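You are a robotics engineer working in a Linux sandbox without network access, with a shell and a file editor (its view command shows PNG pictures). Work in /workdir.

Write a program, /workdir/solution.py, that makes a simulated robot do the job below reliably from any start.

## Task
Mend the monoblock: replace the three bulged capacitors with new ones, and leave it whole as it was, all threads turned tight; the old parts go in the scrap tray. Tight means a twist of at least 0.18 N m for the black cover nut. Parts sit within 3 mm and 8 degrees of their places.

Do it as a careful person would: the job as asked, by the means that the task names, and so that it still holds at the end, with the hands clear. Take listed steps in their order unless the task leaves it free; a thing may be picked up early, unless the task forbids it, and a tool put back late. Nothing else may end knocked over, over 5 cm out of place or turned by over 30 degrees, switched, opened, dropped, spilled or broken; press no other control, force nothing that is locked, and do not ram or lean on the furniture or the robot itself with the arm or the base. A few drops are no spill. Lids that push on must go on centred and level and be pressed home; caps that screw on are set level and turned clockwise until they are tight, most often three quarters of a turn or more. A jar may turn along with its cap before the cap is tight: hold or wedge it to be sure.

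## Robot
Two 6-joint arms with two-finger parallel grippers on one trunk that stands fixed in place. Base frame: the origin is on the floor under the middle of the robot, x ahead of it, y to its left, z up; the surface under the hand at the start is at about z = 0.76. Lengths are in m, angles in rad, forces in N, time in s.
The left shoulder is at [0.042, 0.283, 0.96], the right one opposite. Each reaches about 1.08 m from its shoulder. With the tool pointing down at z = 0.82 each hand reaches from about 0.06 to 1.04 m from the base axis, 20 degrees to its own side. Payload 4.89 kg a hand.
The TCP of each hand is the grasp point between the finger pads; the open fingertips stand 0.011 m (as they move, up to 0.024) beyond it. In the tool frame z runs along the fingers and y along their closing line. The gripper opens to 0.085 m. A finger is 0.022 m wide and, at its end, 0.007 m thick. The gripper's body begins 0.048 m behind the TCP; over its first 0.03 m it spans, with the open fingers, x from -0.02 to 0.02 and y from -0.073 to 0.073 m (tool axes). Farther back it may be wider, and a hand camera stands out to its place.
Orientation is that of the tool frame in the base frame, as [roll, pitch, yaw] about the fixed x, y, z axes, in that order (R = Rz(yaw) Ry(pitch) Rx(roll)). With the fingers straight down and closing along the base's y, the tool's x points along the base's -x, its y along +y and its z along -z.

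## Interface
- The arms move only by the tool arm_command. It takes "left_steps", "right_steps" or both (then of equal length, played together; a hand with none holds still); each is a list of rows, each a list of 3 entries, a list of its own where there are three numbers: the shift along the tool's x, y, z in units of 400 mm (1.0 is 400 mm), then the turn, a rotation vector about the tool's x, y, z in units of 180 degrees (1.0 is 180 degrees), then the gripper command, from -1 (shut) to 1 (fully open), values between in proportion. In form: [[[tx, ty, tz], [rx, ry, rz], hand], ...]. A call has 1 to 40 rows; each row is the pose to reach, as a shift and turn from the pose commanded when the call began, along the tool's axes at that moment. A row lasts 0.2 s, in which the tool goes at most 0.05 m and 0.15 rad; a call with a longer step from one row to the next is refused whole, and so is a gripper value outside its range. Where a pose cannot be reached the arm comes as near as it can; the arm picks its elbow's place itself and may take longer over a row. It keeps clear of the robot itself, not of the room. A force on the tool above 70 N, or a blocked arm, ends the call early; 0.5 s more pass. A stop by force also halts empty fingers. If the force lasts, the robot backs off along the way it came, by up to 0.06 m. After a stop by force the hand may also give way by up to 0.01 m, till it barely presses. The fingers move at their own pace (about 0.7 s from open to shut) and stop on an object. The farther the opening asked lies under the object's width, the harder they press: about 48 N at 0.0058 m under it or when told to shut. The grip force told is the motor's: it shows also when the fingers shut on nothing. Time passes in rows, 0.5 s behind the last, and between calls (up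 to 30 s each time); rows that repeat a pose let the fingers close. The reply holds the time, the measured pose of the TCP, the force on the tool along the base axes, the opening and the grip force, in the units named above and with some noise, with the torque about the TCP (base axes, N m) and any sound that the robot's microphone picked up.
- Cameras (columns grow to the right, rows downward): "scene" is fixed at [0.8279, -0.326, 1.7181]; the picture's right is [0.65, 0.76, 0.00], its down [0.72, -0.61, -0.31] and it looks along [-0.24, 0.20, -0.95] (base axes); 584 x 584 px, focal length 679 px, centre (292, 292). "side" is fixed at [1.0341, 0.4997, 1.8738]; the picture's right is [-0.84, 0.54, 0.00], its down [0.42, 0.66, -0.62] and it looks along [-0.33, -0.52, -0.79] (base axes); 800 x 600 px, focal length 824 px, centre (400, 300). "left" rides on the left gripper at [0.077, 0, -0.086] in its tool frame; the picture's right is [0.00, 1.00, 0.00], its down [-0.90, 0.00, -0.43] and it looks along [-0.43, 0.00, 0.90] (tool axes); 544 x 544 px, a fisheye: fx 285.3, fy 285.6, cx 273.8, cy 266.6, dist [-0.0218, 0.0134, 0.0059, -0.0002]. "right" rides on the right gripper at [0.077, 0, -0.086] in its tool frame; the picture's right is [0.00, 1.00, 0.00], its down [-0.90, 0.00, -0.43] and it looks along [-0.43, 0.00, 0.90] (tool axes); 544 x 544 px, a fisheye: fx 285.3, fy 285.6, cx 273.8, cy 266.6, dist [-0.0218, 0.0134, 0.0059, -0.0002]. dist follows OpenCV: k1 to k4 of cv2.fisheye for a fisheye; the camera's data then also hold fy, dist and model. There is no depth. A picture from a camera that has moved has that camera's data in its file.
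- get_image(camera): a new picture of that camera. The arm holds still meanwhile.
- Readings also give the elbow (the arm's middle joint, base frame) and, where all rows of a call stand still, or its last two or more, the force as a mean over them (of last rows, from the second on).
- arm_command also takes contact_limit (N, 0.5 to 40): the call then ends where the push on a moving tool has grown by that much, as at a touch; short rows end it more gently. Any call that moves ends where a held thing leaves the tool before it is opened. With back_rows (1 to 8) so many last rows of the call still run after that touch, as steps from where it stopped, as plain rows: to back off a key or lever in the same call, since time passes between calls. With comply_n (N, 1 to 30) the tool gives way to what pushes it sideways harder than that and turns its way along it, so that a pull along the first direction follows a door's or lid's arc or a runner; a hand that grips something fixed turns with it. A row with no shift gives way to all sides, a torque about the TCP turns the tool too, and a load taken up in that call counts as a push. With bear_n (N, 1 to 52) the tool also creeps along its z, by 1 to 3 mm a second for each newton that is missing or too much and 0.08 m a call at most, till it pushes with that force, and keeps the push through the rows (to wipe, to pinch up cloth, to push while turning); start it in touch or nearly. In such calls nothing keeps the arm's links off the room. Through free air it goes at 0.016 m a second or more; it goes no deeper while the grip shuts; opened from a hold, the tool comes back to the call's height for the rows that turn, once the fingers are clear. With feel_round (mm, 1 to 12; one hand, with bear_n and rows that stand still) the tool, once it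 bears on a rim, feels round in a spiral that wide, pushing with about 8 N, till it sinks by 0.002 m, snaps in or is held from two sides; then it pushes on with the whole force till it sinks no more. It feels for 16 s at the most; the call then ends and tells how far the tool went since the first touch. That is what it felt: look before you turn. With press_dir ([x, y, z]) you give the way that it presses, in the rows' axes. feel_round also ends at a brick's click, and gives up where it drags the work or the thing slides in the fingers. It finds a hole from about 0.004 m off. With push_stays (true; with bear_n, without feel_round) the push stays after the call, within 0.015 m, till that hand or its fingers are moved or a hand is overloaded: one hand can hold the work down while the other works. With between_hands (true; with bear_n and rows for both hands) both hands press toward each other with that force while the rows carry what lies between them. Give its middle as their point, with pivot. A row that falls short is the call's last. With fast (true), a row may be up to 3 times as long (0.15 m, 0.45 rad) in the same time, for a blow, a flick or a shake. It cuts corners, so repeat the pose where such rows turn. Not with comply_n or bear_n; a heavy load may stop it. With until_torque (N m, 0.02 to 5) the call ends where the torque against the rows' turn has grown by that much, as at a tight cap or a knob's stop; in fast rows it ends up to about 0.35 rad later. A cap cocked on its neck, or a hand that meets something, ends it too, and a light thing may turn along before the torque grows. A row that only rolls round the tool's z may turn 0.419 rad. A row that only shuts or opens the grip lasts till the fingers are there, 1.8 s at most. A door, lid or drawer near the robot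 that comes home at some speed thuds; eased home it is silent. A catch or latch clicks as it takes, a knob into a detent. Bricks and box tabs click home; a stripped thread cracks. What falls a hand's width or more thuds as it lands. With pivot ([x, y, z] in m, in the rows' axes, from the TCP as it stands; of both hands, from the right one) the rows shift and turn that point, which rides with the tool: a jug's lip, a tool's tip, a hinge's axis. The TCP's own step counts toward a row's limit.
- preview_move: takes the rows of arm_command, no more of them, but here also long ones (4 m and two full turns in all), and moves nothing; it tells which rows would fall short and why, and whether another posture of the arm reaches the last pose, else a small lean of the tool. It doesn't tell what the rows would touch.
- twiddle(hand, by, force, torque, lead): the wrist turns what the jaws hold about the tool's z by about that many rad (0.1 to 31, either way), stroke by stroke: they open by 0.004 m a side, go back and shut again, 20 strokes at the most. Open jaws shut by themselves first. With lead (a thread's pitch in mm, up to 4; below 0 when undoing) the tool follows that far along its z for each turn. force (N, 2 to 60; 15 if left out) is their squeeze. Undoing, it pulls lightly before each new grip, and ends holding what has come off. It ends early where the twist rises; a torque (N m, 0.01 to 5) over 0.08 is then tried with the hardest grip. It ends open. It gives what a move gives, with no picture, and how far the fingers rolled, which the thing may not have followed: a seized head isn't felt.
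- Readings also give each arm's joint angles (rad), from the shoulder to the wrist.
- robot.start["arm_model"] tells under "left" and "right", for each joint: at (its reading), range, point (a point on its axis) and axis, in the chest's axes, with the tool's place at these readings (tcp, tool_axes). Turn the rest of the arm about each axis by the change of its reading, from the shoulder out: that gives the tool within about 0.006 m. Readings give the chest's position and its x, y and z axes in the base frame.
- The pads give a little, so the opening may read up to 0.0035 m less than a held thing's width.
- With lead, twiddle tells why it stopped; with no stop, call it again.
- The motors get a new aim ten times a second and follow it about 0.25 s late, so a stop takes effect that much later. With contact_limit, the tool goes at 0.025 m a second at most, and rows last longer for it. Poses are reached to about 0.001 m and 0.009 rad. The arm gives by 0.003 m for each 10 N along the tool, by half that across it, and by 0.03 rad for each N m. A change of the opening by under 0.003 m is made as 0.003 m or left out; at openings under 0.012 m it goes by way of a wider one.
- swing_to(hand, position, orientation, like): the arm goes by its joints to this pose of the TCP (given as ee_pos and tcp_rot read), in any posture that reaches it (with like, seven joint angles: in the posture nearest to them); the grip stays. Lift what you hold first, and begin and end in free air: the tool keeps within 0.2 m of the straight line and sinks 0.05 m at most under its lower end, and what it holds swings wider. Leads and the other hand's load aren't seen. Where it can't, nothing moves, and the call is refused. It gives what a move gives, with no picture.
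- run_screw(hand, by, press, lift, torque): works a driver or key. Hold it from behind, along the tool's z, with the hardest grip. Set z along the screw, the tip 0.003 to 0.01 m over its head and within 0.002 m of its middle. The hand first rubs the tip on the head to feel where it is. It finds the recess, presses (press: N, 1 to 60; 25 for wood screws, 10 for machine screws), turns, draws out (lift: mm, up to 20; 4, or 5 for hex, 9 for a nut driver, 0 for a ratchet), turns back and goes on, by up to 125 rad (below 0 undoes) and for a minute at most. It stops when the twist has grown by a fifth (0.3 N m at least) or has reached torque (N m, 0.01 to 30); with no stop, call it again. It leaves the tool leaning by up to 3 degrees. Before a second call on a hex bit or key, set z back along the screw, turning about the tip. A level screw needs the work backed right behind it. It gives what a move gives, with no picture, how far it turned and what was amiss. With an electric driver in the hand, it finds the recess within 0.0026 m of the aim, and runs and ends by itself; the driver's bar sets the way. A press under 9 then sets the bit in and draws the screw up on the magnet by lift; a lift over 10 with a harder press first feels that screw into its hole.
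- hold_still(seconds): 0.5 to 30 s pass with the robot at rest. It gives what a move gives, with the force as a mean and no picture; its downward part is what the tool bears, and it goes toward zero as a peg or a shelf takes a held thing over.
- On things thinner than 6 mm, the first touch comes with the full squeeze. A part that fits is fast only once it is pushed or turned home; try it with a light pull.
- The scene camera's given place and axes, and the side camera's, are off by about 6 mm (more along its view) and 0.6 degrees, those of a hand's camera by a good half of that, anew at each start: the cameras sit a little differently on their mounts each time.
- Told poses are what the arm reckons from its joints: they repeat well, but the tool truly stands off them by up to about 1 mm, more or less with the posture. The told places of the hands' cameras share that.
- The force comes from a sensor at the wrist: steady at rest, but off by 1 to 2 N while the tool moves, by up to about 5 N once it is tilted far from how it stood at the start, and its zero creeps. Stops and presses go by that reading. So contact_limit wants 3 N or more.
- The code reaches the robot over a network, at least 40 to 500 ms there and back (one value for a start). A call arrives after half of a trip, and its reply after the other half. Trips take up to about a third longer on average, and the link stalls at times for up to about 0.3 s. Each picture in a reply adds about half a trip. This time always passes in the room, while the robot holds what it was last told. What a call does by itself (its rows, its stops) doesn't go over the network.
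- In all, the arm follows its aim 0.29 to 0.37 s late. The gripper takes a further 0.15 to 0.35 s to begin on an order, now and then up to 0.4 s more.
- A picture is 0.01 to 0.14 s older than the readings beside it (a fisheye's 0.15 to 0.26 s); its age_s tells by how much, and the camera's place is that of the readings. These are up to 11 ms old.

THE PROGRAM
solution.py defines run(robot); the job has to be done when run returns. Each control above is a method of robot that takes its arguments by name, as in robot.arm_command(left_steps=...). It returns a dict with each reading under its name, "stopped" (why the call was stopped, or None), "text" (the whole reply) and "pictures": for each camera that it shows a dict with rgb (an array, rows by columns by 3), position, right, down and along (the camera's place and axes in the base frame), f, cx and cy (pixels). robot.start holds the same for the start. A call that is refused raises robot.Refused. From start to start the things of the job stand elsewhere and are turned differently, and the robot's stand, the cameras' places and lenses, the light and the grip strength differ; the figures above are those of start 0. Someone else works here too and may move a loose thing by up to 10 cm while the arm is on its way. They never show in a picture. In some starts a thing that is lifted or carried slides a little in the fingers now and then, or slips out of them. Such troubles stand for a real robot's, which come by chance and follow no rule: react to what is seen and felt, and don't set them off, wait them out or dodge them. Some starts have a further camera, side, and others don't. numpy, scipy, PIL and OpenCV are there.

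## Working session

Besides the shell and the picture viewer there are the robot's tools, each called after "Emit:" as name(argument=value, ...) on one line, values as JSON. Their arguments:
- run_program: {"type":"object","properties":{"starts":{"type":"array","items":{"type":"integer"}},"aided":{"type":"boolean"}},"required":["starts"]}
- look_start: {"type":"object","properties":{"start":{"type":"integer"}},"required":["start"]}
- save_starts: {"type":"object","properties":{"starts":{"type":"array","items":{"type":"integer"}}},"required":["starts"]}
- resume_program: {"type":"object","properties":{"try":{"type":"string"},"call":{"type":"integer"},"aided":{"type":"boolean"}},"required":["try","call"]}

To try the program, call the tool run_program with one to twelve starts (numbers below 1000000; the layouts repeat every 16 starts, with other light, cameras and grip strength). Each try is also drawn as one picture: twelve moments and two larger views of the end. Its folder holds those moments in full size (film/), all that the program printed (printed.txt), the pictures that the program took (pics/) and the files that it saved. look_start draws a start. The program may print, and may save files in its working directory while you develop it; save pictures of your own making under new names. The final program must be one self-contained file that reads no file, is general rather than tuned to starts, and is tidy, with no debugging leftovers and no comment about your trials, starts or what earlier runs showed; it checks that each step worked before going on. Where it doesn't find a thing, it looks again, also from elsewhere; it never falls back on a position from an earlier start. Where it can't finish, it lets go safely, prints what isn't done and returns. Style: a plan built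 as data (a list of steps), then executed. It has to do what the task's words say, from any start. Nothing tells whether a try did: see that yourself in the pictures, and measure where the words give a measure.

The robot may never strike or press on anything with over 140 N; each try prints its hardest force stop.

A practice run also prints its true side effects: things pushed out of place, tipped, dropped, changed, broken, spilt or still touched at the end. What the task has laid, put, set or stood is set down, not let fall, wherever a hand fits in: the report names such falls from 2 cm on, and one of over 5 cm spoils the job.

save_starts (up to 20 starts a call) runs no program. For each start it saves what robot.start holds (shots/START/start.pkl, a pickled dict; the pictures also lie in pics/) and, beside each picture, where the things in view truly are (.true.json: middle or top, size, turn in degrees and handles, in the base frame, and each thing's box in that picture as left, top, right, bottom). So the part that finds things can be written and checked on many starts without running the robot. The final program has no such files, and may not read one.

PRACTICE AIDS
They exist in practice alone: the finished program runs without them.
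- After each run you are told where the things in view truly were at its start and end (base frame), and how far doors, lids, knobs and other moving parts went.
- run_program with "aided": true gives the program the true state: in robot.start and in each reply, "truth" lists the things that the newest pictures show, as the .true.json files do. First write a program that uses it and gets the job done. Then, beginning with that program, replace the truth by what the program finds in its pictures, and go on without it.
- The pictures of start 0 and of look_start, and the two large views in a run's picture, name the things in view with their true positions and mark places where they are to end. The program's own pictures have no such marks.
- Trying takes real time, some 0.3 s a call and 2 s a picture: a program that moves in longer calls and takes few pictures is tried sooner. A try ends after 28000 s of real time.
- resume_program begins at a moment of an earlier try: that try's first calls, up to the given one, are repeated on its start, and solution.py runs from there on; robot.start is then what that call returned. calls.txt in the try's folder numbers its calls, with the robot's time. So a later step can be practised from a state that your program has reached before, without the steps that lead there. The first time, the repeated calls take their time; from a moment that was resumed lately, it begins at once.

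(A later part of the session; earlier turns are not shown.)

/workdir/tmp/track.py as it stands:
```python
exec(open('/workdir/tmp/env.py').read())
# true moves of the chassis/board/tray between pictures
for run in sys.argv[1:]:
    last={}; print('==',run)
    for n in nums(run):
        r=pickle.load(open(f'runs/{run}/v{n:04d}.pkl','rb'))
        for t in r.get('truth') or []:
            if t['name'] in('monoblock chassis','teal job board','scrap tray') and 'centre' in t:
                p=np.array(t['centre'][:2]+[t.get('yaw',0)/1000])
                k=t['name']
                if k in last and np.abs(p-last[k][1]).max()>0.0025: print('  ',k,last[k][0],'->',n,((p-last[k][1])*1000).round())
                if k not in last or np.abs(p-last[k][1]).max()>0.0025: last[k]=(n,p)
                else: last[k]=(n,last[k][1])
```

```bash
cd /workdir; cat dev/f_skills.py dev/h_run.py
```

```text
# ---------------------------------------------------------------- handling

class Worker:
    """Both arms at the bench: going, looking, picking up and setting down."""

    def __init__(self, robot, things):
        self.link = Link(robot)
        self.hands = self.right, self.left = Hand(self.link, "right"), Hand(self.link, "left")
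        self.room = Room(0.76, things)
        self.dice = np.random.default_rng(0)

    def other(self, hand):
        return self.left if hand is self.right else self.right

    def nearest(self, point):
        return min(self.hands, key=lambda hand: np.linalg.norm(point - hand.chain.base))

    def park(self, hand):
        place = pose(self.room.parking(hand.chain.base[1]), fingers_down())
        if apart(hand.aim, place) > 0.02:
            self.go(hand, place, alone=False)

    def go(self, hand, goal, alone=True):
        other = self.other(hand)
        if alone:
            self.park(other)
        if np.linalg.norm(hand.aim[:3, 3] - hand.now[:3, 3]) > 0.002 and abs(hand.push) < 3:
            hand.aim = pose(hand.now[:3, 3], hand.aim[:3, :3])
        way = [hand.aim] + route(self.room, hand, goal, arm_balls(other, other.now, other.width))
        if stopped := hand.play(way[1:]):
            reached = np.argmin(np.abs(np.array(way) - hand.now).sum((1, 2)))
            hand.slide(way[max(reached - 1, 0)], 0.01)
            raise Trouble(f"the {hand.side} arm was stopped on its way: {stopped}")

    # ---- looking

    def circle(self, hand, point, rise):
        """Pictures of a point from three sides."""
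        if not hand.held:
            hand.opening = 0.085
        above = pose(point + UP * rise, fingers_down(hand.facing(point)))
        for _ in range(30):
            above = hand.chain.within_reach(above, 0.006)
            tools = [swivelled(above, above[:3, 3], turn) for turn in np.linspace(-2, 2, 11)]
            if self.room.clearance(tools, hand.balls()).min() > 0.012:
                break
            above = shifted(above, UP * 0.008)
        if abs(wrap(yaw_of(hand.aim) - yaw_of(tools[0]))) > abs(wrap(yaw_of(hand.aim) - yaw_of(tools[-1]))):
            tools.reverse()
        self.go(hand, tools[0])
        views = [hand.look()]
        for part in (tools[1:6], tools[6:]):
            hand.play(part + part[-1:])
            views.append(hand.look())
        for view in views if hand.held else []:
            view.hide_load(hand.load_balls())
        return views

    def locate(self, hand, thing, spot=None, rise=0.05, outside=()):
        """Finds a thing from close by, above a spot of it. If it is not where it was, it is sought from higher up,
        and what shows from there counts only once a close look bears it out."""
        last, refuted = thing.frame, []
        for higher in (0.0, 0.07, 0.14):
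            for afar in (higher, 0.0, 0.0):
                known = thing.frame
                views = self.circle(hand, thing.middle() if spot is None else carry(known, spot), rise + afar)
                if not thing.find(views, self.room, reach=0.13 + afar, outside=[*outside, *refuted]):
                    break
                if not afar and np.linalg.norm((thing.frame - known)[:3, 3]) < 0.025:
                    return views
            refuted += [] if thing.frame is last else [block(thing.frame, *post(0.015, 0))]
            thing.frame = last
        raise Trouble(f"the {thing.name} is not to be seen")

    def sight(self, thing, view):
        """The thing's frame as one picture shows it; None if it is not where it is known to be."""
        frame, match = fit([view], thing.looks, thing.frame, (0.005, 0.005, 0.0001, 0, 0, 0.05), 0.006, np.eye(3))
        return frame if match > 0.6 * GOOD_MATCH and apart(frame, thing.frame) < thing.play * (1 + thing.fallen) else None

    def check_hold(self, hand):
        """Measures how the held thing sits in the fingers. Returns the picture."""
        view, slack = hand.look(), (0.003, 0.0002, 0.0015, 0.003, 0.04, 0.003)
        frame, match = fit([view], hand.held.held_looks(), view.tool @ hand.hold, slack, 0.006, view.tool[:3, :3])
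        if match > GOOD_MATCH:
            hand.hold = inverse(view.tool) @ frame
        return view

    # ---- picking up

    def choose(self, hands, thing, grasps, costs, sequel=None, least=0.0005):
        """The cheapest clear way to take a thing, for which the sequel finds a way on: hand, grasp, opening."""
        options = []
        spans = np.array([thing.span(grasp) for grasp in grasps])
        for rank, hand in enumerate(hands):
            for span in np.unique(spans):
                for play, cost in ((0.013, 0.0), (0.005, 0.25)):
                    k = np.flatnonzero(spans == span)
                    tools = thing.frame @ grasps[k]
                    gaps = self.room.leeway(hand, tools, span + play, [thing], thing.clear_height + 0.016)
                    prices = (costs[k] + cost + 0.5 * rank + 120 * np.maximum(0.004 - gaps, 0)
                              + 0.03 * np.abs(hand.chain.joints(tools)[0][:, 5]) + (0.1 + 0.5 * thing.misses) * self.dice.random(len(k)))
                    options += [(price, hand, grasps[i], span + play) for price, i, gap in zip(prices, k, gaps) if gap > least]
        for _, hand, grasp, opening in sorted(options, key=lambda option: option[0])[:60]:
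            if sequel is None or sequel(hand, grasp):
                return hand, grasp, opening
        return None

    def hover(self, hand, thing, grasp, opening):
        """Goes before a thing and makes sure that it is still there."""
        hand.opening = opening
        self.go(hand, backed(thing.frame @ grasp, HOVER))
        view = hand.look()
        if all(self.sight(part, view) is None for part in self.room.things if part is thing or part.mounted and thing.mounted):
            raise Trouble(f"the {thing.name} is no longer where it was")

    def take_hold(self, hand, thing, grasp):
        """From hovering: goes in, gently, and shuts the fingers on the thing."""
        target, span = thing.frame @ grasp, thing.span(grasp)
        tips = UP * tip_depth(span)
        thing.misses += 1
        hand.settle(backed(target, HOVER), tips, 0.0012)
        blocked = hand.shift(target[:3, 2] * (HOVER - 0.022), 0.01, contact_limit=5)
        if not blocked:
            hand.settle(backed(target, 0.022), tips, 0.0006)
            blocked = hand.feel(target[:3, 2] * 0.022, 0.003)
        if blocked:
            if (target[:3, 3] - hand.now[:3, 3]) @ target[:3, 2] > 0.0025:
                raise Trouble(f"something is in the fingers' way to the {thing.name}")
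            hand.shift(UP * 0.001)
        hand.unladen = hand.push
        if not hand.pinch(span):
            raise Trouble(f"the fingers did not close on the {thing.name}")
        hand.hold, thing.misses = inverse(grasp), 0
        hand.hold[[0, 2], 3] = (inverse(hand.now) @ thing.frame)[[0, 2], 3]

    def lift(self, hand, thing, by, limit=15, step=0.004):
        """Lifts what the fingers grip; lets it back if it does not come free."""
        start, was = hand.aim, (thing.frame, thing.mounted)
        hand.held, hand.held_width, thing.frame, thing.mounted = thing, hand.width, None, False
        stopped = hand.shift(UP * by, step, contact_limit=limit)
        if stopped and not hand.heard("pop") or hand.push < hand.unladen - 8:
            hand.held, (thing.frame, thing.mounted) = None, was
            hand.slide(start, step, contact_limit=limit)
            raise Trouble(f"the {thing.name} does not come free")

    def pick(self, thing, hand, grasp, opening):
        self.hover(hand, thing, grasp, opening)
        self.take_hold(hand, thing, grasp)
        self.lift(hand, thing, thing.clear_height + 0.012)

    # ---- setting down

    def berths(self, hand, hold, opening, frames, costs, sequel=None):
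        """Those of the frames at which the hand can set down a thing that it holds so, the cheapest first."""
        joints, spare = hand.chain.joints(frames @ inverse(hold))
        order = np.argsort(costs + 0.02 * np.abs(joints[:, 5] - hand.chain.joints(hand.aim)[0][5]))
        frames = frames[order[spare[order] > 0.004]]
        for batch in np.array_split(frames[:2000], min(len(frames) // 100 + 1, 20)):
            gaps = self.room.leeway(hand, pose(UP * 0.004) @ batch @ inverse(hold), opening)
            yield from (frame for frame in batch[gaps > 0.004] if sequel is None or sequel(frame))

    def bring(self, hand, frame, above):
        """Carries the held thing to above a frame. Returns a picture of what is around it."""
        self.go(hand, hand.chain.within_reach(shifted(frame @ inverse(hand.hold), UP * above), 0.002))
        view = self.check_hold(hand)
        view.hide_load(hand.load_balls())
        return view

    def lower(self, hand, frame, clear=0.0):
        """Lowers the held thing to a frame till it bears. Returns how far above the frame that was."""
        near = shifted(frame @ inverse(hand.hold), UP * (clear + 0.005))
        hand.slide(shifted(near, (hand.aim[:3, 3] - near[:3, 3]) * [0, 0, 1]))
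        hand.unladen = hand.push
        if not hand.slide(near, 0.005, contact_limit=5) and hand.push < hand.unladen + 3:
            hand.settle(near, hand.hold[:3, 3])
            hand.feel(-UP * (clear + 0.013), 0.0015, 3.0)
        return hand.load_above(frame)

    def release(self, hand, frame):
        """Opens the fingers and draws them back."""
        thing, hand.held = hand.held, None
        thing.frame = frame
        hand.relax()
        hand.grip(hand.width + 0.012)
        hand.slide(hand.chain.within_reach(backed(hand.aim, HOVER), 0.002), 0.014)

    def set_down(self, hand, frames, costs, sequel=None, base=None, clear=0.0):
        """Sets the held thing down at one of the frames, which may lie on a base. Tells whether one would do."""
        tried, heights, known, sidesteps = [], [], base and base.frame, (0, 0.001, -0.001, 0.0005)
        for frame in self.berths(hand, hand.hold, hand.width + 0.016, frames, costs, sequel):
            if len(tried) < len(sidesteps) and all(apart(frame, other) > 0.015 for other in tried):
                tried.append(frame)
                view = self.bring(hand, frame, clear + 0.02)
                if base:
                    if (seen := self.sight(base, view)) is None:
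                        self.locate(hand, base)
                        if apart(known, seen := base.frame) > 0.002:
                            raise Trouble(f"the {base.name} is no longer where it was")
                        self.bring(hand, frame, clear + 0.02)
                    frame = seen @ pose((sidesteps[len(heights)], 0, 0)) @ inverse(known) @ frame
                heights.append(self.lower(hand, frame, clear))
                level_ground = not clear and len(heights) > 1 and np.ptp(heights[-2:]) < 0.0015 and heights[-1] > -0.007
                if abs(heights[-1]) < (0.003 if clear else 0.004) or level_ground:
                    self.release(hand, frame)
                    return True
                hand.shift(UP * 0.015)
        return False


def plan(job):
    """The job as a list of steps: what each does, and the call that does it."""
    return [
        ("find the monoblock", job.glance),
        ("look the bench over", job.survey),
        *[("unscrew a cover nut", job.unscrew, nut) for nut in job.nuts],
        ("lift off the cover", job.take_off, job.cover),
        ("lift off the hold-down bar", job.take_off, job.bar),
        *[("pull a bulged capacitor and scrap it", job.scrap, cap) for cap in job.bulged],
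        *[("fit a new capacitor", job.fit_new, y) for y in SOCKETS],
        ("put the hold-down bar back", job.put_back, job.bar),
        ("put the cover back", job.put_back, job.cover),
        *[("screw a cover nut tight", job.screw_on, nut) for nut in job.nuts[::-1]],
        ("take the hands clear", job.withdraw),
    ]


def attempt(name, action, *things):
    """Tells whether the action worked, and prints why if it did not."""
    try:
        action(*things)
        return True
    except Trouble as trouble:
        print(f"{name}: {trouble}")
        return False


def carry_out(job, name, action, *things):
    """Tries a step a few times, letting go in between. Tells whether it worked."""
    for _ in range(6):
        if attempt(name, action, *things):
            return True
        if not any(attempt("let go", job.let_go) for _ in range(3)):
            attempt("let go", job.set_down_anywhere)
    return False


def run(robot):
    job = Job(robot)
    steps = plan(job)
    while steps and carry_out(job, *steps[0]):
        steps.pop(0)
    if steps:
        attempt("take the hands clear", job.withdraw)
        print("Not done:", "; ".join(name for name, *_ in steps))
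    else:
        print("The monoblock is mended.")
```

```bash
cd /workdir; sed -n 1,300p dev/g_job.py
```

```text
# ---------------------------------------------------------------- the job

SURVEY = [(-0.14, 0.27, 0.27, 0.0, 0.0), (-0.19, 0.13, 0.22, 0.1, -0.5), (-0.12, 0.03, 0.27, 0.8, 0.1),
          (-0.03, 0.27, 0.22, 1.4, -0.45), (0.0, 0.12, 0.29, 1.7, 0.45), (0.11, 0.04, 0.26, 2.8, 0.5),
          (0.10, 0.24, 0.25, 2.7, 0.1), (-0.02, 0.42, 0.25, 2.0, -0.1)]
LEAD = 0.001 / (2 * np.pi)
TIGHT = 0.27


class Job(Worker):
    def __init__(self, robot):
        self.board, self.tray, self.foams = Board(), Tray(), [Foam(0.065), Foam(0.03)]
        self.chassis, self.cover, self.bar = Chassis(pose()), Cover(pose(UP * 0.03)), Bar(pose((ROW, 0, 0.054)))
        self.nuts = [Nut(pose((0, y, LID))) for y in STUDS]
        self.bulged = [Cap("brown", shifted(Cap.upright(QUARTER), (ROW, y, CIRCUIT))) for y in SOCKETS]
        self.spares, self.views = [], []
        super().__init__(robot, [self.board, self.tray, self.chassis, self.cover, self.bar] + self.foams + self.nuts + self.bulged)

    @property
    def loose(self):
        return [cap for cap in self.spares if not cap.mounted and cap.frame is not None]

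    @property
    def fitter(self):
        """The hand that works on the capacitors."""
        return self.nearest(self.foams[0].middle())

    # ---- finding things

    def follow(self, body):
        """Puts all that is mounted where this part of the monoblock says."""
        base = body.frame @ inverse(body.seat)
        for thing in self.room.things:
            if thing.mounted:
                thing.frame = base @ thing.seat

    def find_monoblock(self, hand, spot, rise=0.05):
        """Finds it from above a spot of the chassis."""
        body = self.cover if self.cover.mounted else self.chassis
        views = self.locate(hand, body, carry(inverse(body.seat), spot), rise)
        self.follow(body)
        return views

    def sits_home(self, thing, views):
        """Whether a part shows in its seat; one that does not is taken to have fallen."""
        if thing.mounted:
            frame, match = thing.refit(views, thing.frame)
            if match < GOOD_MATCH or np.linalg.norm((frame - thing.frame)[:3, 3]) > 0.0025:
                thing.drop(thing.frame)
        return thing.mounted

    def glance(self):
        """A first, rough place of the monoblock, from the fixed cameras."""
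        names = [name for name in ("scene", "side") if name in self.link.robot.start["pictures"]]
        views = [View(self.link.call("get_image", camera=name)["pictures"][name]) for name in names]
        views += [hand.look() for hand in self.hands]
        seeds = candidates(views, self.cover.looks[0], self.room.bench + 0.042, (0.75, 0), (0.3, 0.45), 1)
        if not seeds:
            self.withdraw()
            raise Trouble("the monoblock is not to be seen")
        self.cover.frame = seeds[0]
        self.follow(self.cover)

    def survey(self):
        """Pictures from all round with both hands: they calibrate the cameras and show where everything is."""
        room, sets, middle = self.room, [], self.chassis.frame @ pose(self.dice.normal(0, 0.005, 3))
        for hand in (self.left, self.right):
            side, views = np.sign(hand.chain.base[1]), []
            hand.opening = 0.085
            for x, y, z, yaw, tilt in SURVEY:
                axes = fingers_down(-side * yaw, tilt)
                tool = pose(carry(middle, (x, side * y, z)) - axes @ hand.camera[:3, 3], axes)
                self.go(hand, hand.chain.within_reach(tool, 0.01))
                views.append(hand.look())
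            sets.append((hand, views, *calibrate(views, room.bench + 0.005)))
        rough = bench_level(np.concatenate([heights for *_, heights in sets]), room.bench, 0.02)
        levels = [bench_level(heights, rough, 0.005) for *_, heights in sets]
        room.bench, self.views = np.mean(levels), []
        for (hand, views, mount, _), level in zip(sets, levels):
            hand.mount = shifted(mount, unit(np.mean([view.told[2, :3] for view in views], 0)) * (room.bench - level))
            for view in views:
                view.frame = view.told @ hand.mount
            self.views += views
        middle = self.chassis.frame[:3, 3] * [1, 1, 0] + UP * room.bench
        wanted = [(self.cover, 0.042, 0.15), (self.board, 0, 0.2)] + [(thing, 0, (0.25, 0.5)) for thing in [self.tray] + self.foams]
        for thing in room.things:
            thing.frame = None
        for thing, height, reach in wanted:
            if not thing.find(self.views, room, middle + UP * height, reach):
                self.glance()
                raise Trouble(f"the {thing.name} is not to be seen")
        room.open_part = block(self.board.frame, 0.195, 0.59, 0, 0.06)
        self.follow(self.cover)
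        self.note_spares(self.views)
        if len(self.loose) < len(SOCKETS):
            self.hunt()

    def hunt(self):
        """Looks for the new capacitors from close by."""
        views = []
        for place in carry(self.board.frame, grid((0.15, -0.03), (0.24, 0.08, -0.08, -0.24), [0.03])):
            views += self.circle(self.nearest(place), place, 0.12)
        self.note_spares(views)

    def note_spares(self, views):
        """Lists the loose new capacitors anew, and maps the clutter around them."""
        room, fitted = self.room, [cap for cap in self.spares if cap.mounted]
        room.things[:] = [thing for thing in room.things if thing not in self.spares]
        self.spares = fitted[:]
        for frame, match in Cap("blue").search(views, room, self.board.frame[:3, 3] + [0.06, 0, 0], (0.22, 0.5), 12):
            if match > GOOD_MATCH and len(self.spares) < len(SOCKETS) and all(apart(frame, cap.frame) > 0.015 for cap in fitted):
                self.spares.append(Cap("blue"))
                self.spares[-1].frame = frame
                self.spares[-1].read_ends(views, room)
        room.things += self.spares
        room.map(self.views, self.board, self.loose)

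    # ---- the cover, the bar and other loose parts

    def crowding(self, frames, rim, wish):
        """What it costs that a thing with that rim, at each of the frames, lies near the work."""
        costs = 0.3 * (frames[:, 2, 3] < self.room.bench + BOARD_HEIGHT / 2)
        for other in self.loose + self.foams + [self.chassis, self.tray]:
            gap = outline_distance(other.solids()[0], carry(frames, rim)).min(1)
            costs += 4 * np.maximum(wish * (0.4 if other in (self.chassis, self.tray) else 1) - gap, 0)
        return costs

    def put_aside(self, hand, taker=None, handy=None):
        """Sets the held part down on bare ground, out of the way; where it is handy for the taker if one is named."""
        thing, home = hand.held, (hand.now @ hand.hold)[:3, 3]
        rim = thing.balls()[:, :3]
        frames = self.room.free_spots(rim, thing.looks[0].colour, yaw_of(self.board.frame) + np.arange(4) * QUARTER, 0.012)
        if thing is not self.cover:
            home[:2] = self.board.frame[0, 3] - 0.085, home[1] + 0.3 * (home[1] - self.chassis.frame[1, 3])
        costs = np.linalg.norm(frames[:, :3, 3] - home, axis=1) + self.crowding(frames, rim[::3], 0.16 if thing is self.cover else 0.06)
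        if taker:
            costs += 10 * np.maximum(np.linalg.norm((frames[:, :3, 3] - taker.chain.base)[:, :2], axis=1) - 0.87, 0)
        if not self.set_down(hand, frames @ thing.resting(0.0, hand.hold), costs, handy):
            raise Trouble(f"there is no free place for the {thing.name}")
        if self.sight(thing, hand.look()) is None:
            self.locate(hand, thing)

    def lies_clear(self, thing):
        """Whether a part lies flat on the board or the bench, off the monoblock."""
        gap = outline_distance(self.chassis.solids()[0], carry(thing.frame, thing.balls()[:, :3])).min()
        return gap > 0 and thing.frame[2, 2] > 0.995 and thing.frame[2, 3] < self.room.bench + BOARD_HEIGHT + 0.004

    def grab(self, hands, thing):
        """Picks a part up in whatever way there is. Returns the hand."""
        if not (way := self.choose(hands, thing, *thing.grasps()) or self.choose(hands, thing, *thing.grasps(), least=-0.003)):
            raise Trouble(f"the {thing.name} lies where the hands cannot take it")
        self.pick(thing, *way)
        return way[0]

    def clear_away(self, thing):
        """Finds a loose part, and moves it till it lies flat on bare ground."""
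        def handy(frame):
            return any(self.room.leeway(hand, frame @ grasps[costs < 1], thing.width + 0.013).max() > 0.004 for hand in self.hands)

        grasps, costs = thing.grasps()
        for _ in range(4):
            self.locate(self.nearest(thing.middle()), thing, rise=0.06)
            if self.lies_clear(thing):
                thing.fallen = False
                return
            self.put_aside(self.grab([self.other(self.fitter), self.fitter], thing), handy=handy)
        raise Trouble(f"the {thing.name} does not come to lie flat")

    def fetch(self, hands, thing, grasps, costs, sequel=lambda hand, grasp: True):
        """Picks a loose part up in one of these ways, after moving it to a handier place if need be. Returns the hand."""
        def handy(frame):
            gaps = self.room.leeway(hands[0], frame @ grasps, thing.width + 0.013, lift=thing.clear_height + 0.02)
            return any(sequel(hands[0], grasp) for grasp in grasps[gaps > 0.004])

        for _ in range(3):
            self.locate(hands[0] if hands[0].reaches(thing.middle()) else self.nearest(thing.middle()), thing)
            if self.lies_clear(thing) and (way := self.choose(hands, thing, grasps, costs, sequel)):
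                self.pick(thing, *way)
                return way[0]
            self.put_aside(self.grab([hands[0], self.other(hands[0])], thing), hands[0], handy)
        raise Trouble(f"the {thing.name} cannot be gripped the right way")

    def hands_for(self, thing, frame):
        """Both hands, the one first that can best work with a part at a frame."""
        grasps, costs = thing.grasps()
        for limit in np.unique(costs):
            for hand in (self.other(self.fitter), self.fitter):
                if (hand.chain.joints(pose(UP * (thing.clear_height + 0.03)) @ frame @ grasps[costs <= limit])[1] > 0.004).any():
                    return hand, self.other(hand)
        raise Trouble(f"the {thing.name} is out of reach")

    def take_off(self, thing):
        """Lifts the cover or the bar off the monoblock."""
        if not thing.mounted:
            return self.clear_away(thing)
        views = self.find_monoblock(self.hands_for(thing, thing.frame)[0], carry(thing.seat, UP * thing.looks[0].high), 0.06)
        if thing is self.bar:
            if not self.bar.find(views, self.room, reach=0.06):
                raise Trouble("the hold-down bar is not to be seen")
            if carry(inverse(self.chassis.frame), self.bar.middle())[0] < 0:
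                self.turn_about()
        self.put_aside(self.grab(self.hands_for(thing, thing.frame), thing))

    def turn_about(self):
        """The sockets have turned out to be on the chassis's other side."""
        half_turn = flat_pose(0, 0, 0, np.pi)
        self.chassis.frame = self.chassis.frame @ half_turn
        for thing in [self.cover] + self.nuts:
            thing.seat = half_turn @ thing.seat
        self.follow(self.chassis)

    def bring_to_seat(self, hand, above):
        """Carries the held part to above its seat, following the monoblock if that has moved. Returns the seat's frame."""
        thing = hand.held
        view = self.bring(hand, self.chassis.frame @ thing.seat, above)
        if thing is not self.cover and self.sight(self.chassis, view) is None:
            self.find_monoblock(hand, thing.seat[:3, 3], 0.08)
            self.bring(hand, self.chassis.frame @ thing.seat, above)
        return self.chassis.frame @ thing.seat

    def put_back(self, thing):
        """Sets the bar on its pegs or the cover on its studs."""
        def reaches_seat(hand, grasp):
            return self.room.leeway(hand, self.chassis.frame @ thing.seat @ grasp, thing.width + 0.012, [thing], above)[0] > 0

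        if thing.fallen:
            self.clear_away(thing)
        above, spot = thing.clear_height + 0.016, thing.seat[:3, 3] * [1, 1, 0] + UP * CIRCUIT
        views = self.find_monoblock(self.hands_for(thing, self.chassis.frame @ thing.seat)[0], spot, 0.1)
        if thing is self.cover and not self.sits_home(self.bar, views):
            self.put_back(self.bar)
            raise Trouble("the hold-down bar had come off its pegs")
        hand = self.fetch(self.hands_for(thing, self.chassis.frame @ thing.seat), thing, *thing.grasps(), reaches_seat)
        for attempt in range(3):
            seat = self.bring_to_seat(hand, above)
            if 0.003 < self.lower(hand, seat, thing.clear_height) < above and attempt:
                hand.bear(10, feel_round=4)
            if abs(hand.load_above(seat)) < 0.003:
                self.release(hand, seat)
                thing.mounted = True
                return
            hand.shift(UP * (above - hand.load_above(seat)))
        raise Trouble(f"the {thing.name} does not go down into its place")

    # ---- nuts

    def nut_work(self, nut):
        """Who turns a nut on its stud, how far the tool leans for that, and half the angle of a stroke."""
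        frame = self.chassis.frame @ nut.seat
        near = self.nearest(frame[:3, 3])
        for tilt, half in ((0.0, 2.8), (-0.1, 1.0), (-0.2, 1.0)):
            for hand in (near, self.other(near)):
                tools = [self.nut_pose(hand, nut, frame, tilt, turn) for turn in np.linspace(-half, half, 15)]
                if (self.room.leeway(hand, tools, 0.034, [nut, self.cover, self.chassis]) > 0).all():
                    return hand, tilt, half
        raise Trouble("a cover nut is out of reach")

    def nut_pose(self, hand, nut, frame, tilt, turn):
        return flat_pose(*frame[:3, 3]) @ nut.grasp(hand.facing(frame[:3, 3]) + turn, tilt)

    def backed_off(self, nut):
        return nut.frame[2, 3] - (self.chassis.frame @ nut.seat)[2, 3]

    def wind(self, hand, nut, angle, lead=LEAD, rest=0, **options):
        """Turns the tool about the nut's axis, following the thread. Returns why it stopped early, or None."""
        start, before = hand.aim, hand.now
        upright = start[2, 2] < -0.9995
        centre = carry(start, (0, 0, 0) if upright else hand.hold[:3, 3])
        turns = vec(np.linspace(0, angle, int(abs(angle) / (0.4 if upright else 0.14)) + 2)[1:], [angle] * rest)
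        stopped = hand.play([shifted(swivelled(start, centre, turn), UP * lead * turn) for turn in turns], **options)
        if nut.frame is not None:
            nut.frame = shifted(nut.frame, UP * lead * (angle + wrap(yaw_of(hand.now) - yaw_of(before) - angle)))
        return stopped

    def regrip(self, hand, nut, angle):
        """Turns the open fingers round the nut and grips again. Returns the twist that they read while free."""
        hand.grip(nut.width + 0.009)
        free = hand.twist
        self.wind(hand, nut, angle, 0.0)
        free, hand.unladen = (free + hand.twist) / 2, hand.push
        if not hand.pinch(nut.width):
            raise Trouble("the fingers have lost the cover nut")
        return free

    def grip_nut(self, nut, sense):
        """Takes hold of a nut on its stud, at the start of a stroke in that sense."""
        hand, tilt, half = self.nut_work(nut)
        views = self.find_monoblock(hand, carry(nut.seat, UP * 0.014), 0.04)
        frame, match = fit(views, nut.looks, nut.frame, (0.003, 0.003, 0.004, 0, 0, 0))
        if match < GOOD_MATCH:
            nut.mounted = False
            raise Trouble("a cover nut is not on its stud")
        nut.frame = frame
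        grasp = inverse(frame) @ self.nut_pose(hand, nut, frame, tilt, -sense * half)
        self.hover(hand, nut, grasp, nut.width + 0.011)
        self.take_hold(hand, nut, grasp)
        return hand, half
```

```bash
cd /workdir; sed -n 300,560p dev/g_job.py
```

```text
    def unscrew(self, nut):
        if nut.mounted:
            hand, half = self.grip_nut(nut, 1)
            for _ in range(int(80 / (2 * half))):
                if self.wind(hand, nut, 2 * half):
                    raise Trouble("a cover nut does not turn")
                if self.backed_off(nut) > 0.0025 and not hand.holds_fast():
                    self.lift(hand, nut, 0.012)
                    return self.put_aside(hand)
                self.regrip(hand, nut, -2 * half)
            raise Trouble("a cover nut does not come off")
        self.clear_away(nut)

    def start_thread(self, nut):
        """Sets a nut level on its stud and turns it till the thread has taken. Keeps hold of it."""
        if nut.fallen:
            self.clear_away(nut)
        hand, tilt, half = self.nut_work(nut)
        self.find_monoblock(hand, carry(nut.seat, UP * nut.clear_height), 0.045)
        self.fetch([hand], nut, *nut.top_grasps([tilt]))
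        for attempt in range(3):
            top = self.chassis.frame @ nut.seat @ pose(UP * nut.clear_height)
            yaw = yaw_of(self.nut_pose(hand, nut, top, tilt, half) @ hand.hold)
            top = flat_pose(*top[:3, 3] + vec(self.dice.normal(0, 0.0004 * attempt, 2), 0), yaw)
            if self.sight(self.cover, self.bring(hand, top, 0.025)) is None:
                self.find_monoblock(hand, carry(nut.seat, UP * nut.clear_height), 0.06)
                continue
            if abs(self.lower(hand, top)) < 0.004:
                self.wind(hand, nut, -2 * half)
                if hand.holds_fast():
                    hand.held, nut.mounted, nut.frame = None, True, flat_pose(*(hand.now @ hand.hold)[:3, 3])
                    self.regrip(hand, nut, 2 * half)
                    return hand, half
            hand.shift(UP * 0.015)
        raise Trouble("a cover nut does not take its thread")

    def tighten(self, hand, nut, free):
        """Turns on little by little, reading the twist at rest, till it is good or the fingers slip at one that will do."""
        twists = [0.0]
        for _ in range(26):
            self.wind(hand, nut, -0.06 if twists[-1] < 0.7 * TIGHT else -0.035, rest=2)
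            twists.append(hand.twist - free)
            if np.mean(twists[-2:]) > TIGHT:
                return True
        return np.convolve(twists[:-6], np.ones(3) / 3).max() > 0.2

    def screw_on(self, nut):
        hand, half = self.grip_nut(nut, -1) if nut.mounted else self.start_thread(nut)
        start = yaw_of(hand.aim)

        def back():
            return self.regrip(hand, nut, (start - yaw_of(hand.aim) + 0.2) % (2 * np.pi) - 0.2)

        for _ in range(int(70 / (2 * half))):
            if self.wind(hand, nut, -2 * half, until_torque=0.12) and self.tighten(hand, nut, back()):
                hand.grip(nut.width + 0.011)
                hand.slide(backed(hand.aim, 0.025), 0.014)
                if self.backed_off(nut) > 0.003:
                    raise Trouble("a cover nut binds above the cover")
                return
            back()
        raise Trouble("a cover nut does not get tight")

    # ---- bulged capacitors

    def pull(self, hand, cap):
        """Pulls a capacitor out of its socket while the other hand holds the chassis down."""
        holder = self.other(hand)
        self.find_monoblock(hand, carry(cap.seat, -UP * Cap.HALF), 0.06)
        rests, levers = self.chassis.rests(cap.seat[1, 3])
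        leeway = np.min([self.room.leeway(holder, pose(UP * z) @ rests, 0.0) for z in (0.006, 0.012)], 0)
        merits = np.minimum(levers, 1.0) + 60 * np.minimum(leeway, 0.0055) - 0.4 * rests[:, 2, 2]
        rests, merits = pose(UP * 0.012) @ rests[leeway > 0.003], merits[leeway > 0.003]
        holding = [np.vstack([arm_balls(holder, t, 0.0) for t in (shifted(rest, -UP * 0.012), rest, backed(rest, HOVER))]) for rest in rests]
        grasps, costs = cap.top_grasps()
        tools, opening = cap.frame @ grasps, Cap.width + 0.012
        costs += 0.4 * tools[:, 1, 0] * np.sign(holder.chain.base[1]) - 2 * tools[:, 1, 2] * np.sign(holder.chain.base[1])
        costs += 0.2 * self.dice.random(len(costs)) + 10 * (self.room.leeway(hand, tools, opening, [cap], 0.025) < 0.003)
        pairs = []
        for k in np.argsort(costs)[:min(16, (costs < 5).sum())]:
            pulling = np.vstack([arm_balls(hand, shifted(tools[k], UP * z), Cap.width) for z in (0, 0.022)])
            gaps = np.array([ball_gap(balls, pulling) for balls in holding])
            pairs += [(30 * min(gap, 0.018) + merit, grasps[k], rest) for gap, merit, rest in zip(gaps, merits, rests) if gap > 0.005]
        if not pairs:
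            raise Trouble("the two hands find no room at a bulged capacitor")
        _, grasp, rest = max(pairs, key=lambda pair: pair[0])
        self.hover(hand, cap, grasp, opening)
        self.take_hold(hand, cap, grasp)
        holder.opening = 0.0
        self.go(holder, backed(rest, HOVER), alone=False)
        try:
            holder.slide(rest, 0.014)
            holder.press(32)
            self.lift(hand, cap, 0.022, limit=40, step=0.002)
        finally:
            holder.play([rest] + straight(rest, backed(rest, HOVER), 0.014))

    def discard(self, hand, contents):
        """Sets the held capacitor down in the tray, away from its contents, so that it topples across the tray."""
        spots = grid(np.linspace(-0.048, 0.048, 13), (0, -0.012, 0.012), [0.004])
        ways = [hand.held.resting(yaw, hand.hold) for yaw in (QUARTER, -QUARTER, 0, np.pi)]
        room = np.minimum(cdist(spots, contents).min(1, initial=1), 0.04)
        costs = (np.abs(spots[:, 1]) / 2 - room - np.abs(spots[:, 0]) / 10)[:, None] + (0, 0, 0.02, 0.02)
        if not self.set_down(hand, self.tray.frame @ spread(ways, spots), costs.ravel(), base=self.tray):
            raise Trouble("there is no free place in the scrap tray")

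    def scrap(self, cap):
        hand = self.fitter
        for _ in range(3):
            contents = self.tray.contents(self.locate(hand, self.tray, rise=0.07))
            grown, self.tray.filled = len(contents) - self.tray.filled, len(contents)
            if not cap.mounted:
                if grown > 35:
                    cap.frame = None
                    return
                self.locate(hand, cap, outside=self.tray.solids())
                cap.mounted = np.linalg.norm(cap.middle() - (self.chassis.frame @ cap.seat)[:3, 3]) < 0.004
            if cap.mounted:
                self.pull(hand, cap)
            elif way := self.choose([hand], cap, *cap.grasps()) or self.choose([hand], cap, *cap.top_grasps()):
                self.pick(cap, *way)
            else:
                break
            self.discard(hand, contents)
        raise Trouble("a bulged capacitor is not in the scrap tray")

    # ---- new capacitors

    def examine(self):
        """Looks closely at the handiest new capacitor. Returns it, and whether it stands with its stripe showing."""
        def effort(cap):
            moves = 0 if cap.standing else 1 if self.choose([self.fitter], cap, *cap.slanted_grasps(), least=0.0015) else 2
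            return 3 * (cap.tries > 3) + moves + apart(cap.frame, self.foams[0].frame)

        if not self.loose or min(cap.tries for cap in self.loose) > 6:
            self.hunt()
        if not self.loose:
            raise Trouble("no new capacitor is to be seen")
        cap = min(self.loose, key=effort)
        cap.tries += 4
        views = self.locate(self.fitter if self.fitter.reaches(cap.middle()) else self.nearest(cap.middle()), cap)
        cap.tries -= 3
        cap.read_ends(views, self.room)
        if outline_distance(self.board.solids()[0], cap.middle()) > -0.02:
            self.room.map(self.views + views, self.board, self.loose)
        marked = cap.read_stripe(views, cap.frame) if cap.standing else None
        cap.frame = cap.frame if marked is None else marked
        return cap, marked is not None

    def stand(self, hand):
        """Stands the held capacitor with its pins in a foam strip's slot; tells whether that could be done."""
        view = self.check_hold(hand)
        view.usable[:] = 1
        if (marked := hand.held.read_stripe([view], view.tool @ hand.hold)) is not None:
            hand.hold = inverse(view.tool) @ marked
        elif hand.hold[2, 2] < 0.9:
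            return False
        for foam in self.foams:
            frames = foam.berths()
            if self.set_down(hand, frames, self.crowding(frames, np.zeros((1, 3)), 0.12), base=foam, clear=Cap.PINS):
                return True
        return False

    def lay_out(self, hand):
        """Lays the held capacitor on the board where the fitter can take it at a slant."""
        rim, slant = heading(np.arange(8) * np.pi / 4) * 0.03, cap_grasp(0.0, 0.91, 1, 0, 0)
        spots = self.room.free_spots(rim, "blue", [0.0], 0.004)
        costs = self.crowding(spots, rim, 0.03) + np.linalg.norm(spots[:, :3, 3] - self.foams[0].middle(), axis=1)
        frames = spread([hand.held.resting(yaw, hand.hold) for yaw in np.arange(12) * np.pi / 6], spots[:, :3, 3])

        def handy(frame):
            return self.room.leeway(self.fitter, axial_frame(frame[:3, 3], frame[:3, 2]) @ slant, 0.04)[0] > 0.005

        if not self.set_down(hand, frames, np.repeat(costs, 12) + 0.02 * self.dice.random(len(frames)), handy):
            raise Trouble("there is no free place for a new capacitor")

    def move_on(self, cap):
        """Brings a new capacitor a step nearer to standing in the foam."""
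        hands = [self.fitter, self.other(self.fitter)]

        def stands(hand, grasp):
            frames = np.concatenate([foam.berths() for foam in self.foams])
            return any(True for _ in self.berths(hand, inverse(grasp), Cap.width + 0.016, frames, np.zeros(len(frames))))

        if cap.misses < 2 and (way := self.choose(hands, cap, *cap.slanted_grasps(), stands, 0.0015)):
            self.pick(cap, *way)
            if not self.stand(way[0]):
                self.lay_out(way[0])
        elif way := self.choose(hands, cap, *cap.grasps()) or self.choose(hands, cap, *cap.grasps(), least=-0.003):
            self.pick(cap, *way)
            self.lay_out(way[0])
        else:
            cap.tries += 3
            raise Trouble("a new capacitor lies where the hands cannot take it")

    def plug_in(self, hand, cap):
        """Feels the held capacitor's pins into their socket and pushes it home."""
        for force in (30, 30, 38, 45):
            seat = self.bring_to_seat(hand, 0.024)
            if self.lower(hand, seat, Cap.PINS) < Cap.PINS + 0.003:
                hand.bear(force, feel_round=3)
                if not hand.heard("snap") and 0 < hand.load_above(seat) < 0.004:
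                    hand.bear(force, 8)
                if hand.heard("snap") or hand.load_above(seat) < 0.002 and hand.holds_fast():
                    self.release(hand, seat)
                    cap.mounted = True
                    return
            hand.shift(UP * 0.015)
        raise Trouble("a new capacitor does not go into its socket")

    def fit_new(self, y):
        hand, top = self.fitter, (ROW, y, CIRCUIT + 2 * Cap.HALF)
        for _ in range(8):
            if cap := next((cap for cap in self.spares if cap.mounted and cap.seat[1, 3] == y), None):
                if self.sits_home(cap, self.find_monoblock(hand, top, 0.06)):
                    return
                raise Trouble("a new capacitor does not sit home")
            cap, marked = self.examine()
            if marked:
                cap.seat = self.chassis.socket(self.find_monoblock(hand, top, 0.06), y)
                seat = self.chassis.frame @ cap.seat
                if way := self.choose([hand], cap, *cap.top_grasps(), lambda hand, grasp: self.room.leeway(
                        hand, seat @ grasp, Cap.width + 0.012, [cap])[0] > 0.002):
                    self.pick(cap, *way)
                    self.plug_in(hand, cap)
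                    continue
            self.move_on(cap)
        raise Trouble("no new capacitor could be brought to its socket")

    # ---- after trouble

    def let_go(self):
        """Brings both hands into free air, empty."""
        for hand in self.hands:
            if not hand.held and self.room.clearance([hand.now], hand.balls())[0] < 0.02:
                hand.relax()
                hand.grip(min(hand.width + 0.008, 0.085))
                hand.slide(hand.chain.within_reach(backed(hand.aim, 0.03)), 0.005, contact_limit=15)
        for hand in self.hands:
            if hand.held in self.bulged:
                self.discard(hand, self.tray.contents(self.locate(hand, self.tray, rise=0.07)))
            elif hand.held in self.spares:
                if not self.stand(hand):
                    self.lay_out(hand)
            elif hand.held:
                self.put_aside(hand)

    def set_down_anywhere(self):
        for hand in self.hands:
            if hand.held:
                hand.feel(-UP * 0.25)
                self.release(hand, hand.now @ hand.hold)

    def withdraw(self):
        for hand in self.hands:
            self.park(hand)
```

```bash
cd /workdir; cat tmp/lg.sh; grep -nE '^==|^!!' runs/028_start46/log.txt; python3 tmp/track.py 028_start45 028_start46; grep -nE '^==|^!!' runs/028_start45/log.txt
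```

```text
#!/bin/bash
# lg.sh run from to  (compact log)
awk -v a=$2 -v b=$3 '{ if (match($0,/^   \[[0-9]+\]/)) { n=substr($0,5,RLENGTH-5)+0 } if (n>=a && n<=b) print }' /workdir/runs/$1/log.txt | grep -v '\] pic' | sed -E "s/^ +//; s/\['contact_limit'/[cl/; s/'contact_limit'/cl/; s/\[.stopped in row ([0-9]+) \([a-z]+ hand\): (.{0,40}).*/STOP\1 \2/; s/ z\[[-0. ]*1\.\]//g" | cut -c1-${4:-150}
1:== step 0 find the monoblock call 0 wall 0
6:== step 1 look the bench over call 4 wall 4
41:== step 2 unscrew a cover nut call 38 wall 286
113:== step 3 unscrew a cover nut call 96 wall 481
184:== step 4 lift off the cover call 154 wall 621
214:== step 5 lift off the hold-down bar call 175 wall 654
249:== step 6 pull a bulged capacitor and scrap it call 202 wall 691
308:== step 7 pull a bulged capacitor and scrap it call 250 wall 793
366:== step 8 pull a bulged capacitor and scrap it call 297 wall 914
422:== step 9 fit a new capacitor call 342 wall 1033
548:== step 10 fit a new capacitor call 429 wall 1199
607:!! fit a new capacitor: the new capacitor slipped out of the fingers
806:== step 11 fit a new capacitor call 613 wall 1559
854:== step 12 put the hold-down bar back call 649 wall 1636
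892:== step 13 put the cover back call 679 wall 1685
958:== step 14 screw a cover nut tight call 734 wall 1821
1053:== step 15 screw a cover nut tight call 818 wall 2088
1116:!! screw a cover nut tight: a cover nut does not take its thread
1232:== step 16 take the hands clear call 965 wall 2551
1234:!! LEFT 0 t 1883.4
== 028_start45
   monoblock chassis 353 -> 362 [ 6. -8. -4.]
== 028_start46
   monoblock chassis 839 -> 850 [ 3. -3.  1.]
1:== step 0 find the monoblock call 0 wall 0
6:== step 1 look the bench over call 4 wall 5
41:== step 2 unscrew a cover nut call 38 wall 270
114:== step 3 unscrew a cover nut call 97 wall 479
187:== step 4 lift off the cover call 156 wall 628
220:== step 5 lift off the hold-down bar call 180 wall 669
254:== step 6 pull a bulged capacitor and scrap it call 206 wall 709
311:== step 7 pull a bulged capacitor and scrap it call 252 wall 820
366:== step 8 pull a bulged capacitor and scrap it call 296 wall 935
422:== step 9 fit a new capacitor call 341 wall 1058
483:== step 10 fit a new capacitor call 386 wall 1162
577:== step 11 fit a new capacitor call 454 wall 1331
704:!! fit a new capacitor: a new capacitor does not sit home
752:== step 12 put the hold-down bar back call 583 wall 1628
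790:== step 13 put the cover back call 613 wall 1680
826:== step 14 screw a cover nut tight call 642 wall 1733
987:== step 15 screw a cover nut tight call 783 wall 2416
1086:== step 16 take the hands clear call 871 wall 2745
1088:!! LEFT 0 t 1921.0
```

```bash
cd /workdir; grep -E 'bear_n' runs/028_start4[56]/log.txt | cut -c1-330
```

```text
runs/028_start45/log.txt:   [377] 817.3 R n3 0.8184 0.0211 0.8240 y0.966 F 0.8 0.1 1.2 Tz 0.0 w 0.0248 19.7 {'bear_n': 30, 'feel_round': 3} ['the right tool went since the first touch: [0.0015, 0.0009, -0.0067]', 'heard: snap', 'stopped in row 3 (right hand): it sank and bears again, or is held from two sides; the commanded pose
runs/028_start45/log.txt:   [444] 952.8 R n3 0.8110 -0.0233 0.8279 y0.700 F 1.8 0.6 0.9 Tz -0.02 w 0.0248 20.8 {'bear_n': 30, 'feel_round': 3} ['the right tool went since the first touch: [-0.0015, -0.0013, -0.0026]', 'stopped in row 3 (right hand): it sank and bears again, or is held from two sides; the commanded pose is now th
runs/028_start45/log.txt:   [445] 955.5 R n8 0.8125 -0.0221 0.8219 y0.702 F -4.6 0.2 26.4 Tz 0.03 w 0.0248 20.8 {'bear_n': 30} ['heard: snap']
runs/028_start45/log.txt:   [535] 1147.4 R n3 0.8104 -0.0605 0.8287 y0.693 F 0.8 1.0 0.1 Tz -0.01 w 0.0248 20.8 {'bear_n': 30, 'feel_round': 3} ['the right tool went since the first touch: [-0.0021, 0.0008, -0.0026]', 'stopped in row 3 (right hand): it sank and bears again, or is held from two sides; the commanded pose is now th
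runs/028_start45/log.txt:   [536] 1150.0 R n8 0.8122 -0.0598 0.8237 y0.693 F -4.1 -1.2 25.6 Tz -0.02 w 0.0248 21.0 {'bear_n': 30} 
runs/028_start45/log.txt:   [574] 1225.5 R n3 0.8171 -0.0553 0.8206 y0.957 F 0.1 1.0 2.8 Tz -0.05 w 0.0248 19.1 {'bear_n': 30, 'feel_round': 3} ['the right tool went since the first touch: [0.0018, 0.0019, -0.0107]', 'heard: snap', 'stopped in row 3 (right hand): it sank and bears again, or is held from two sides; the commanded 
runs/028_start46/log.txt:   [420] 825.2 R n3 0.8109 -0.0188 0.8240 y-1.060 F -3.6 -0.1 1.6 Tz 0.06 w 0.0248 22.2 {'bear_n': 30, 'feel_round': 3} ['the right tool went since the first touch: [0.0001, -0.0007, -0.0074]', 'heard: snap', 'stopped in row 3 (right hand): it sank and bears again, or is held from two sides; the commande
runs/028_start46/log.txt:   [604] 1171.1 R n3 0.8100 -0.0592 0.8218 y0.529 F -2.9 -0.8 1.2 Tz -0.03 w 0.0248 21.5 {'bear_n': 30, 'feel_round': 3} ['the right tool went since the first touch: [0.001, 0.0009, -0.0096]', 'heard: snap', 'stopped in row 3 (right hand): it sank and bears again, or is held from two sides; the commanded
runs/028_start46/log.txt:   [640] 1241.9 R n3 0.8099 -0.1011 0.8207 y-2.348 F -3.9 -0.2 2.6 Tz -0.01 w 0.0248 21.8 {'bear_n': 30, 'feel_round': 3} ['the right tool went since the first touch: [-0.0005, -0.0006, -0.0109]', 'heard: snap', 'stopped in row 3 (right hand): it sank and bears again, or is held from two sides; the comma
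runs/028_start46/log.txt:   [723] 1408.5 L n3 0.7903 -0.0627 0.8833 y1.589 F -4.2 3.8 3.2 Tz 0.12 w 0.0118 36.3 {'bear_n': 10, 'feel_round': 4} ['the left tool went since the first touch: [0.0033, -0.0035, -0.0027]']
runs/028_start46/log.txt:   [731] 1426.2 L n3 0.7900 -0.0606 0.8830 y1.594 F 0.1 -1.4 -1.5 Tz 0.05 w 0.0118 36.9 {'bear_n': 10, 'feel_round': 4} ['the left tool went since the first touch: [0.0017, -0.0007, -0.0092]', 'stopped in row 3 (left hand): it sank and bears again, or is held from two sides; the commanded pose is now the
```

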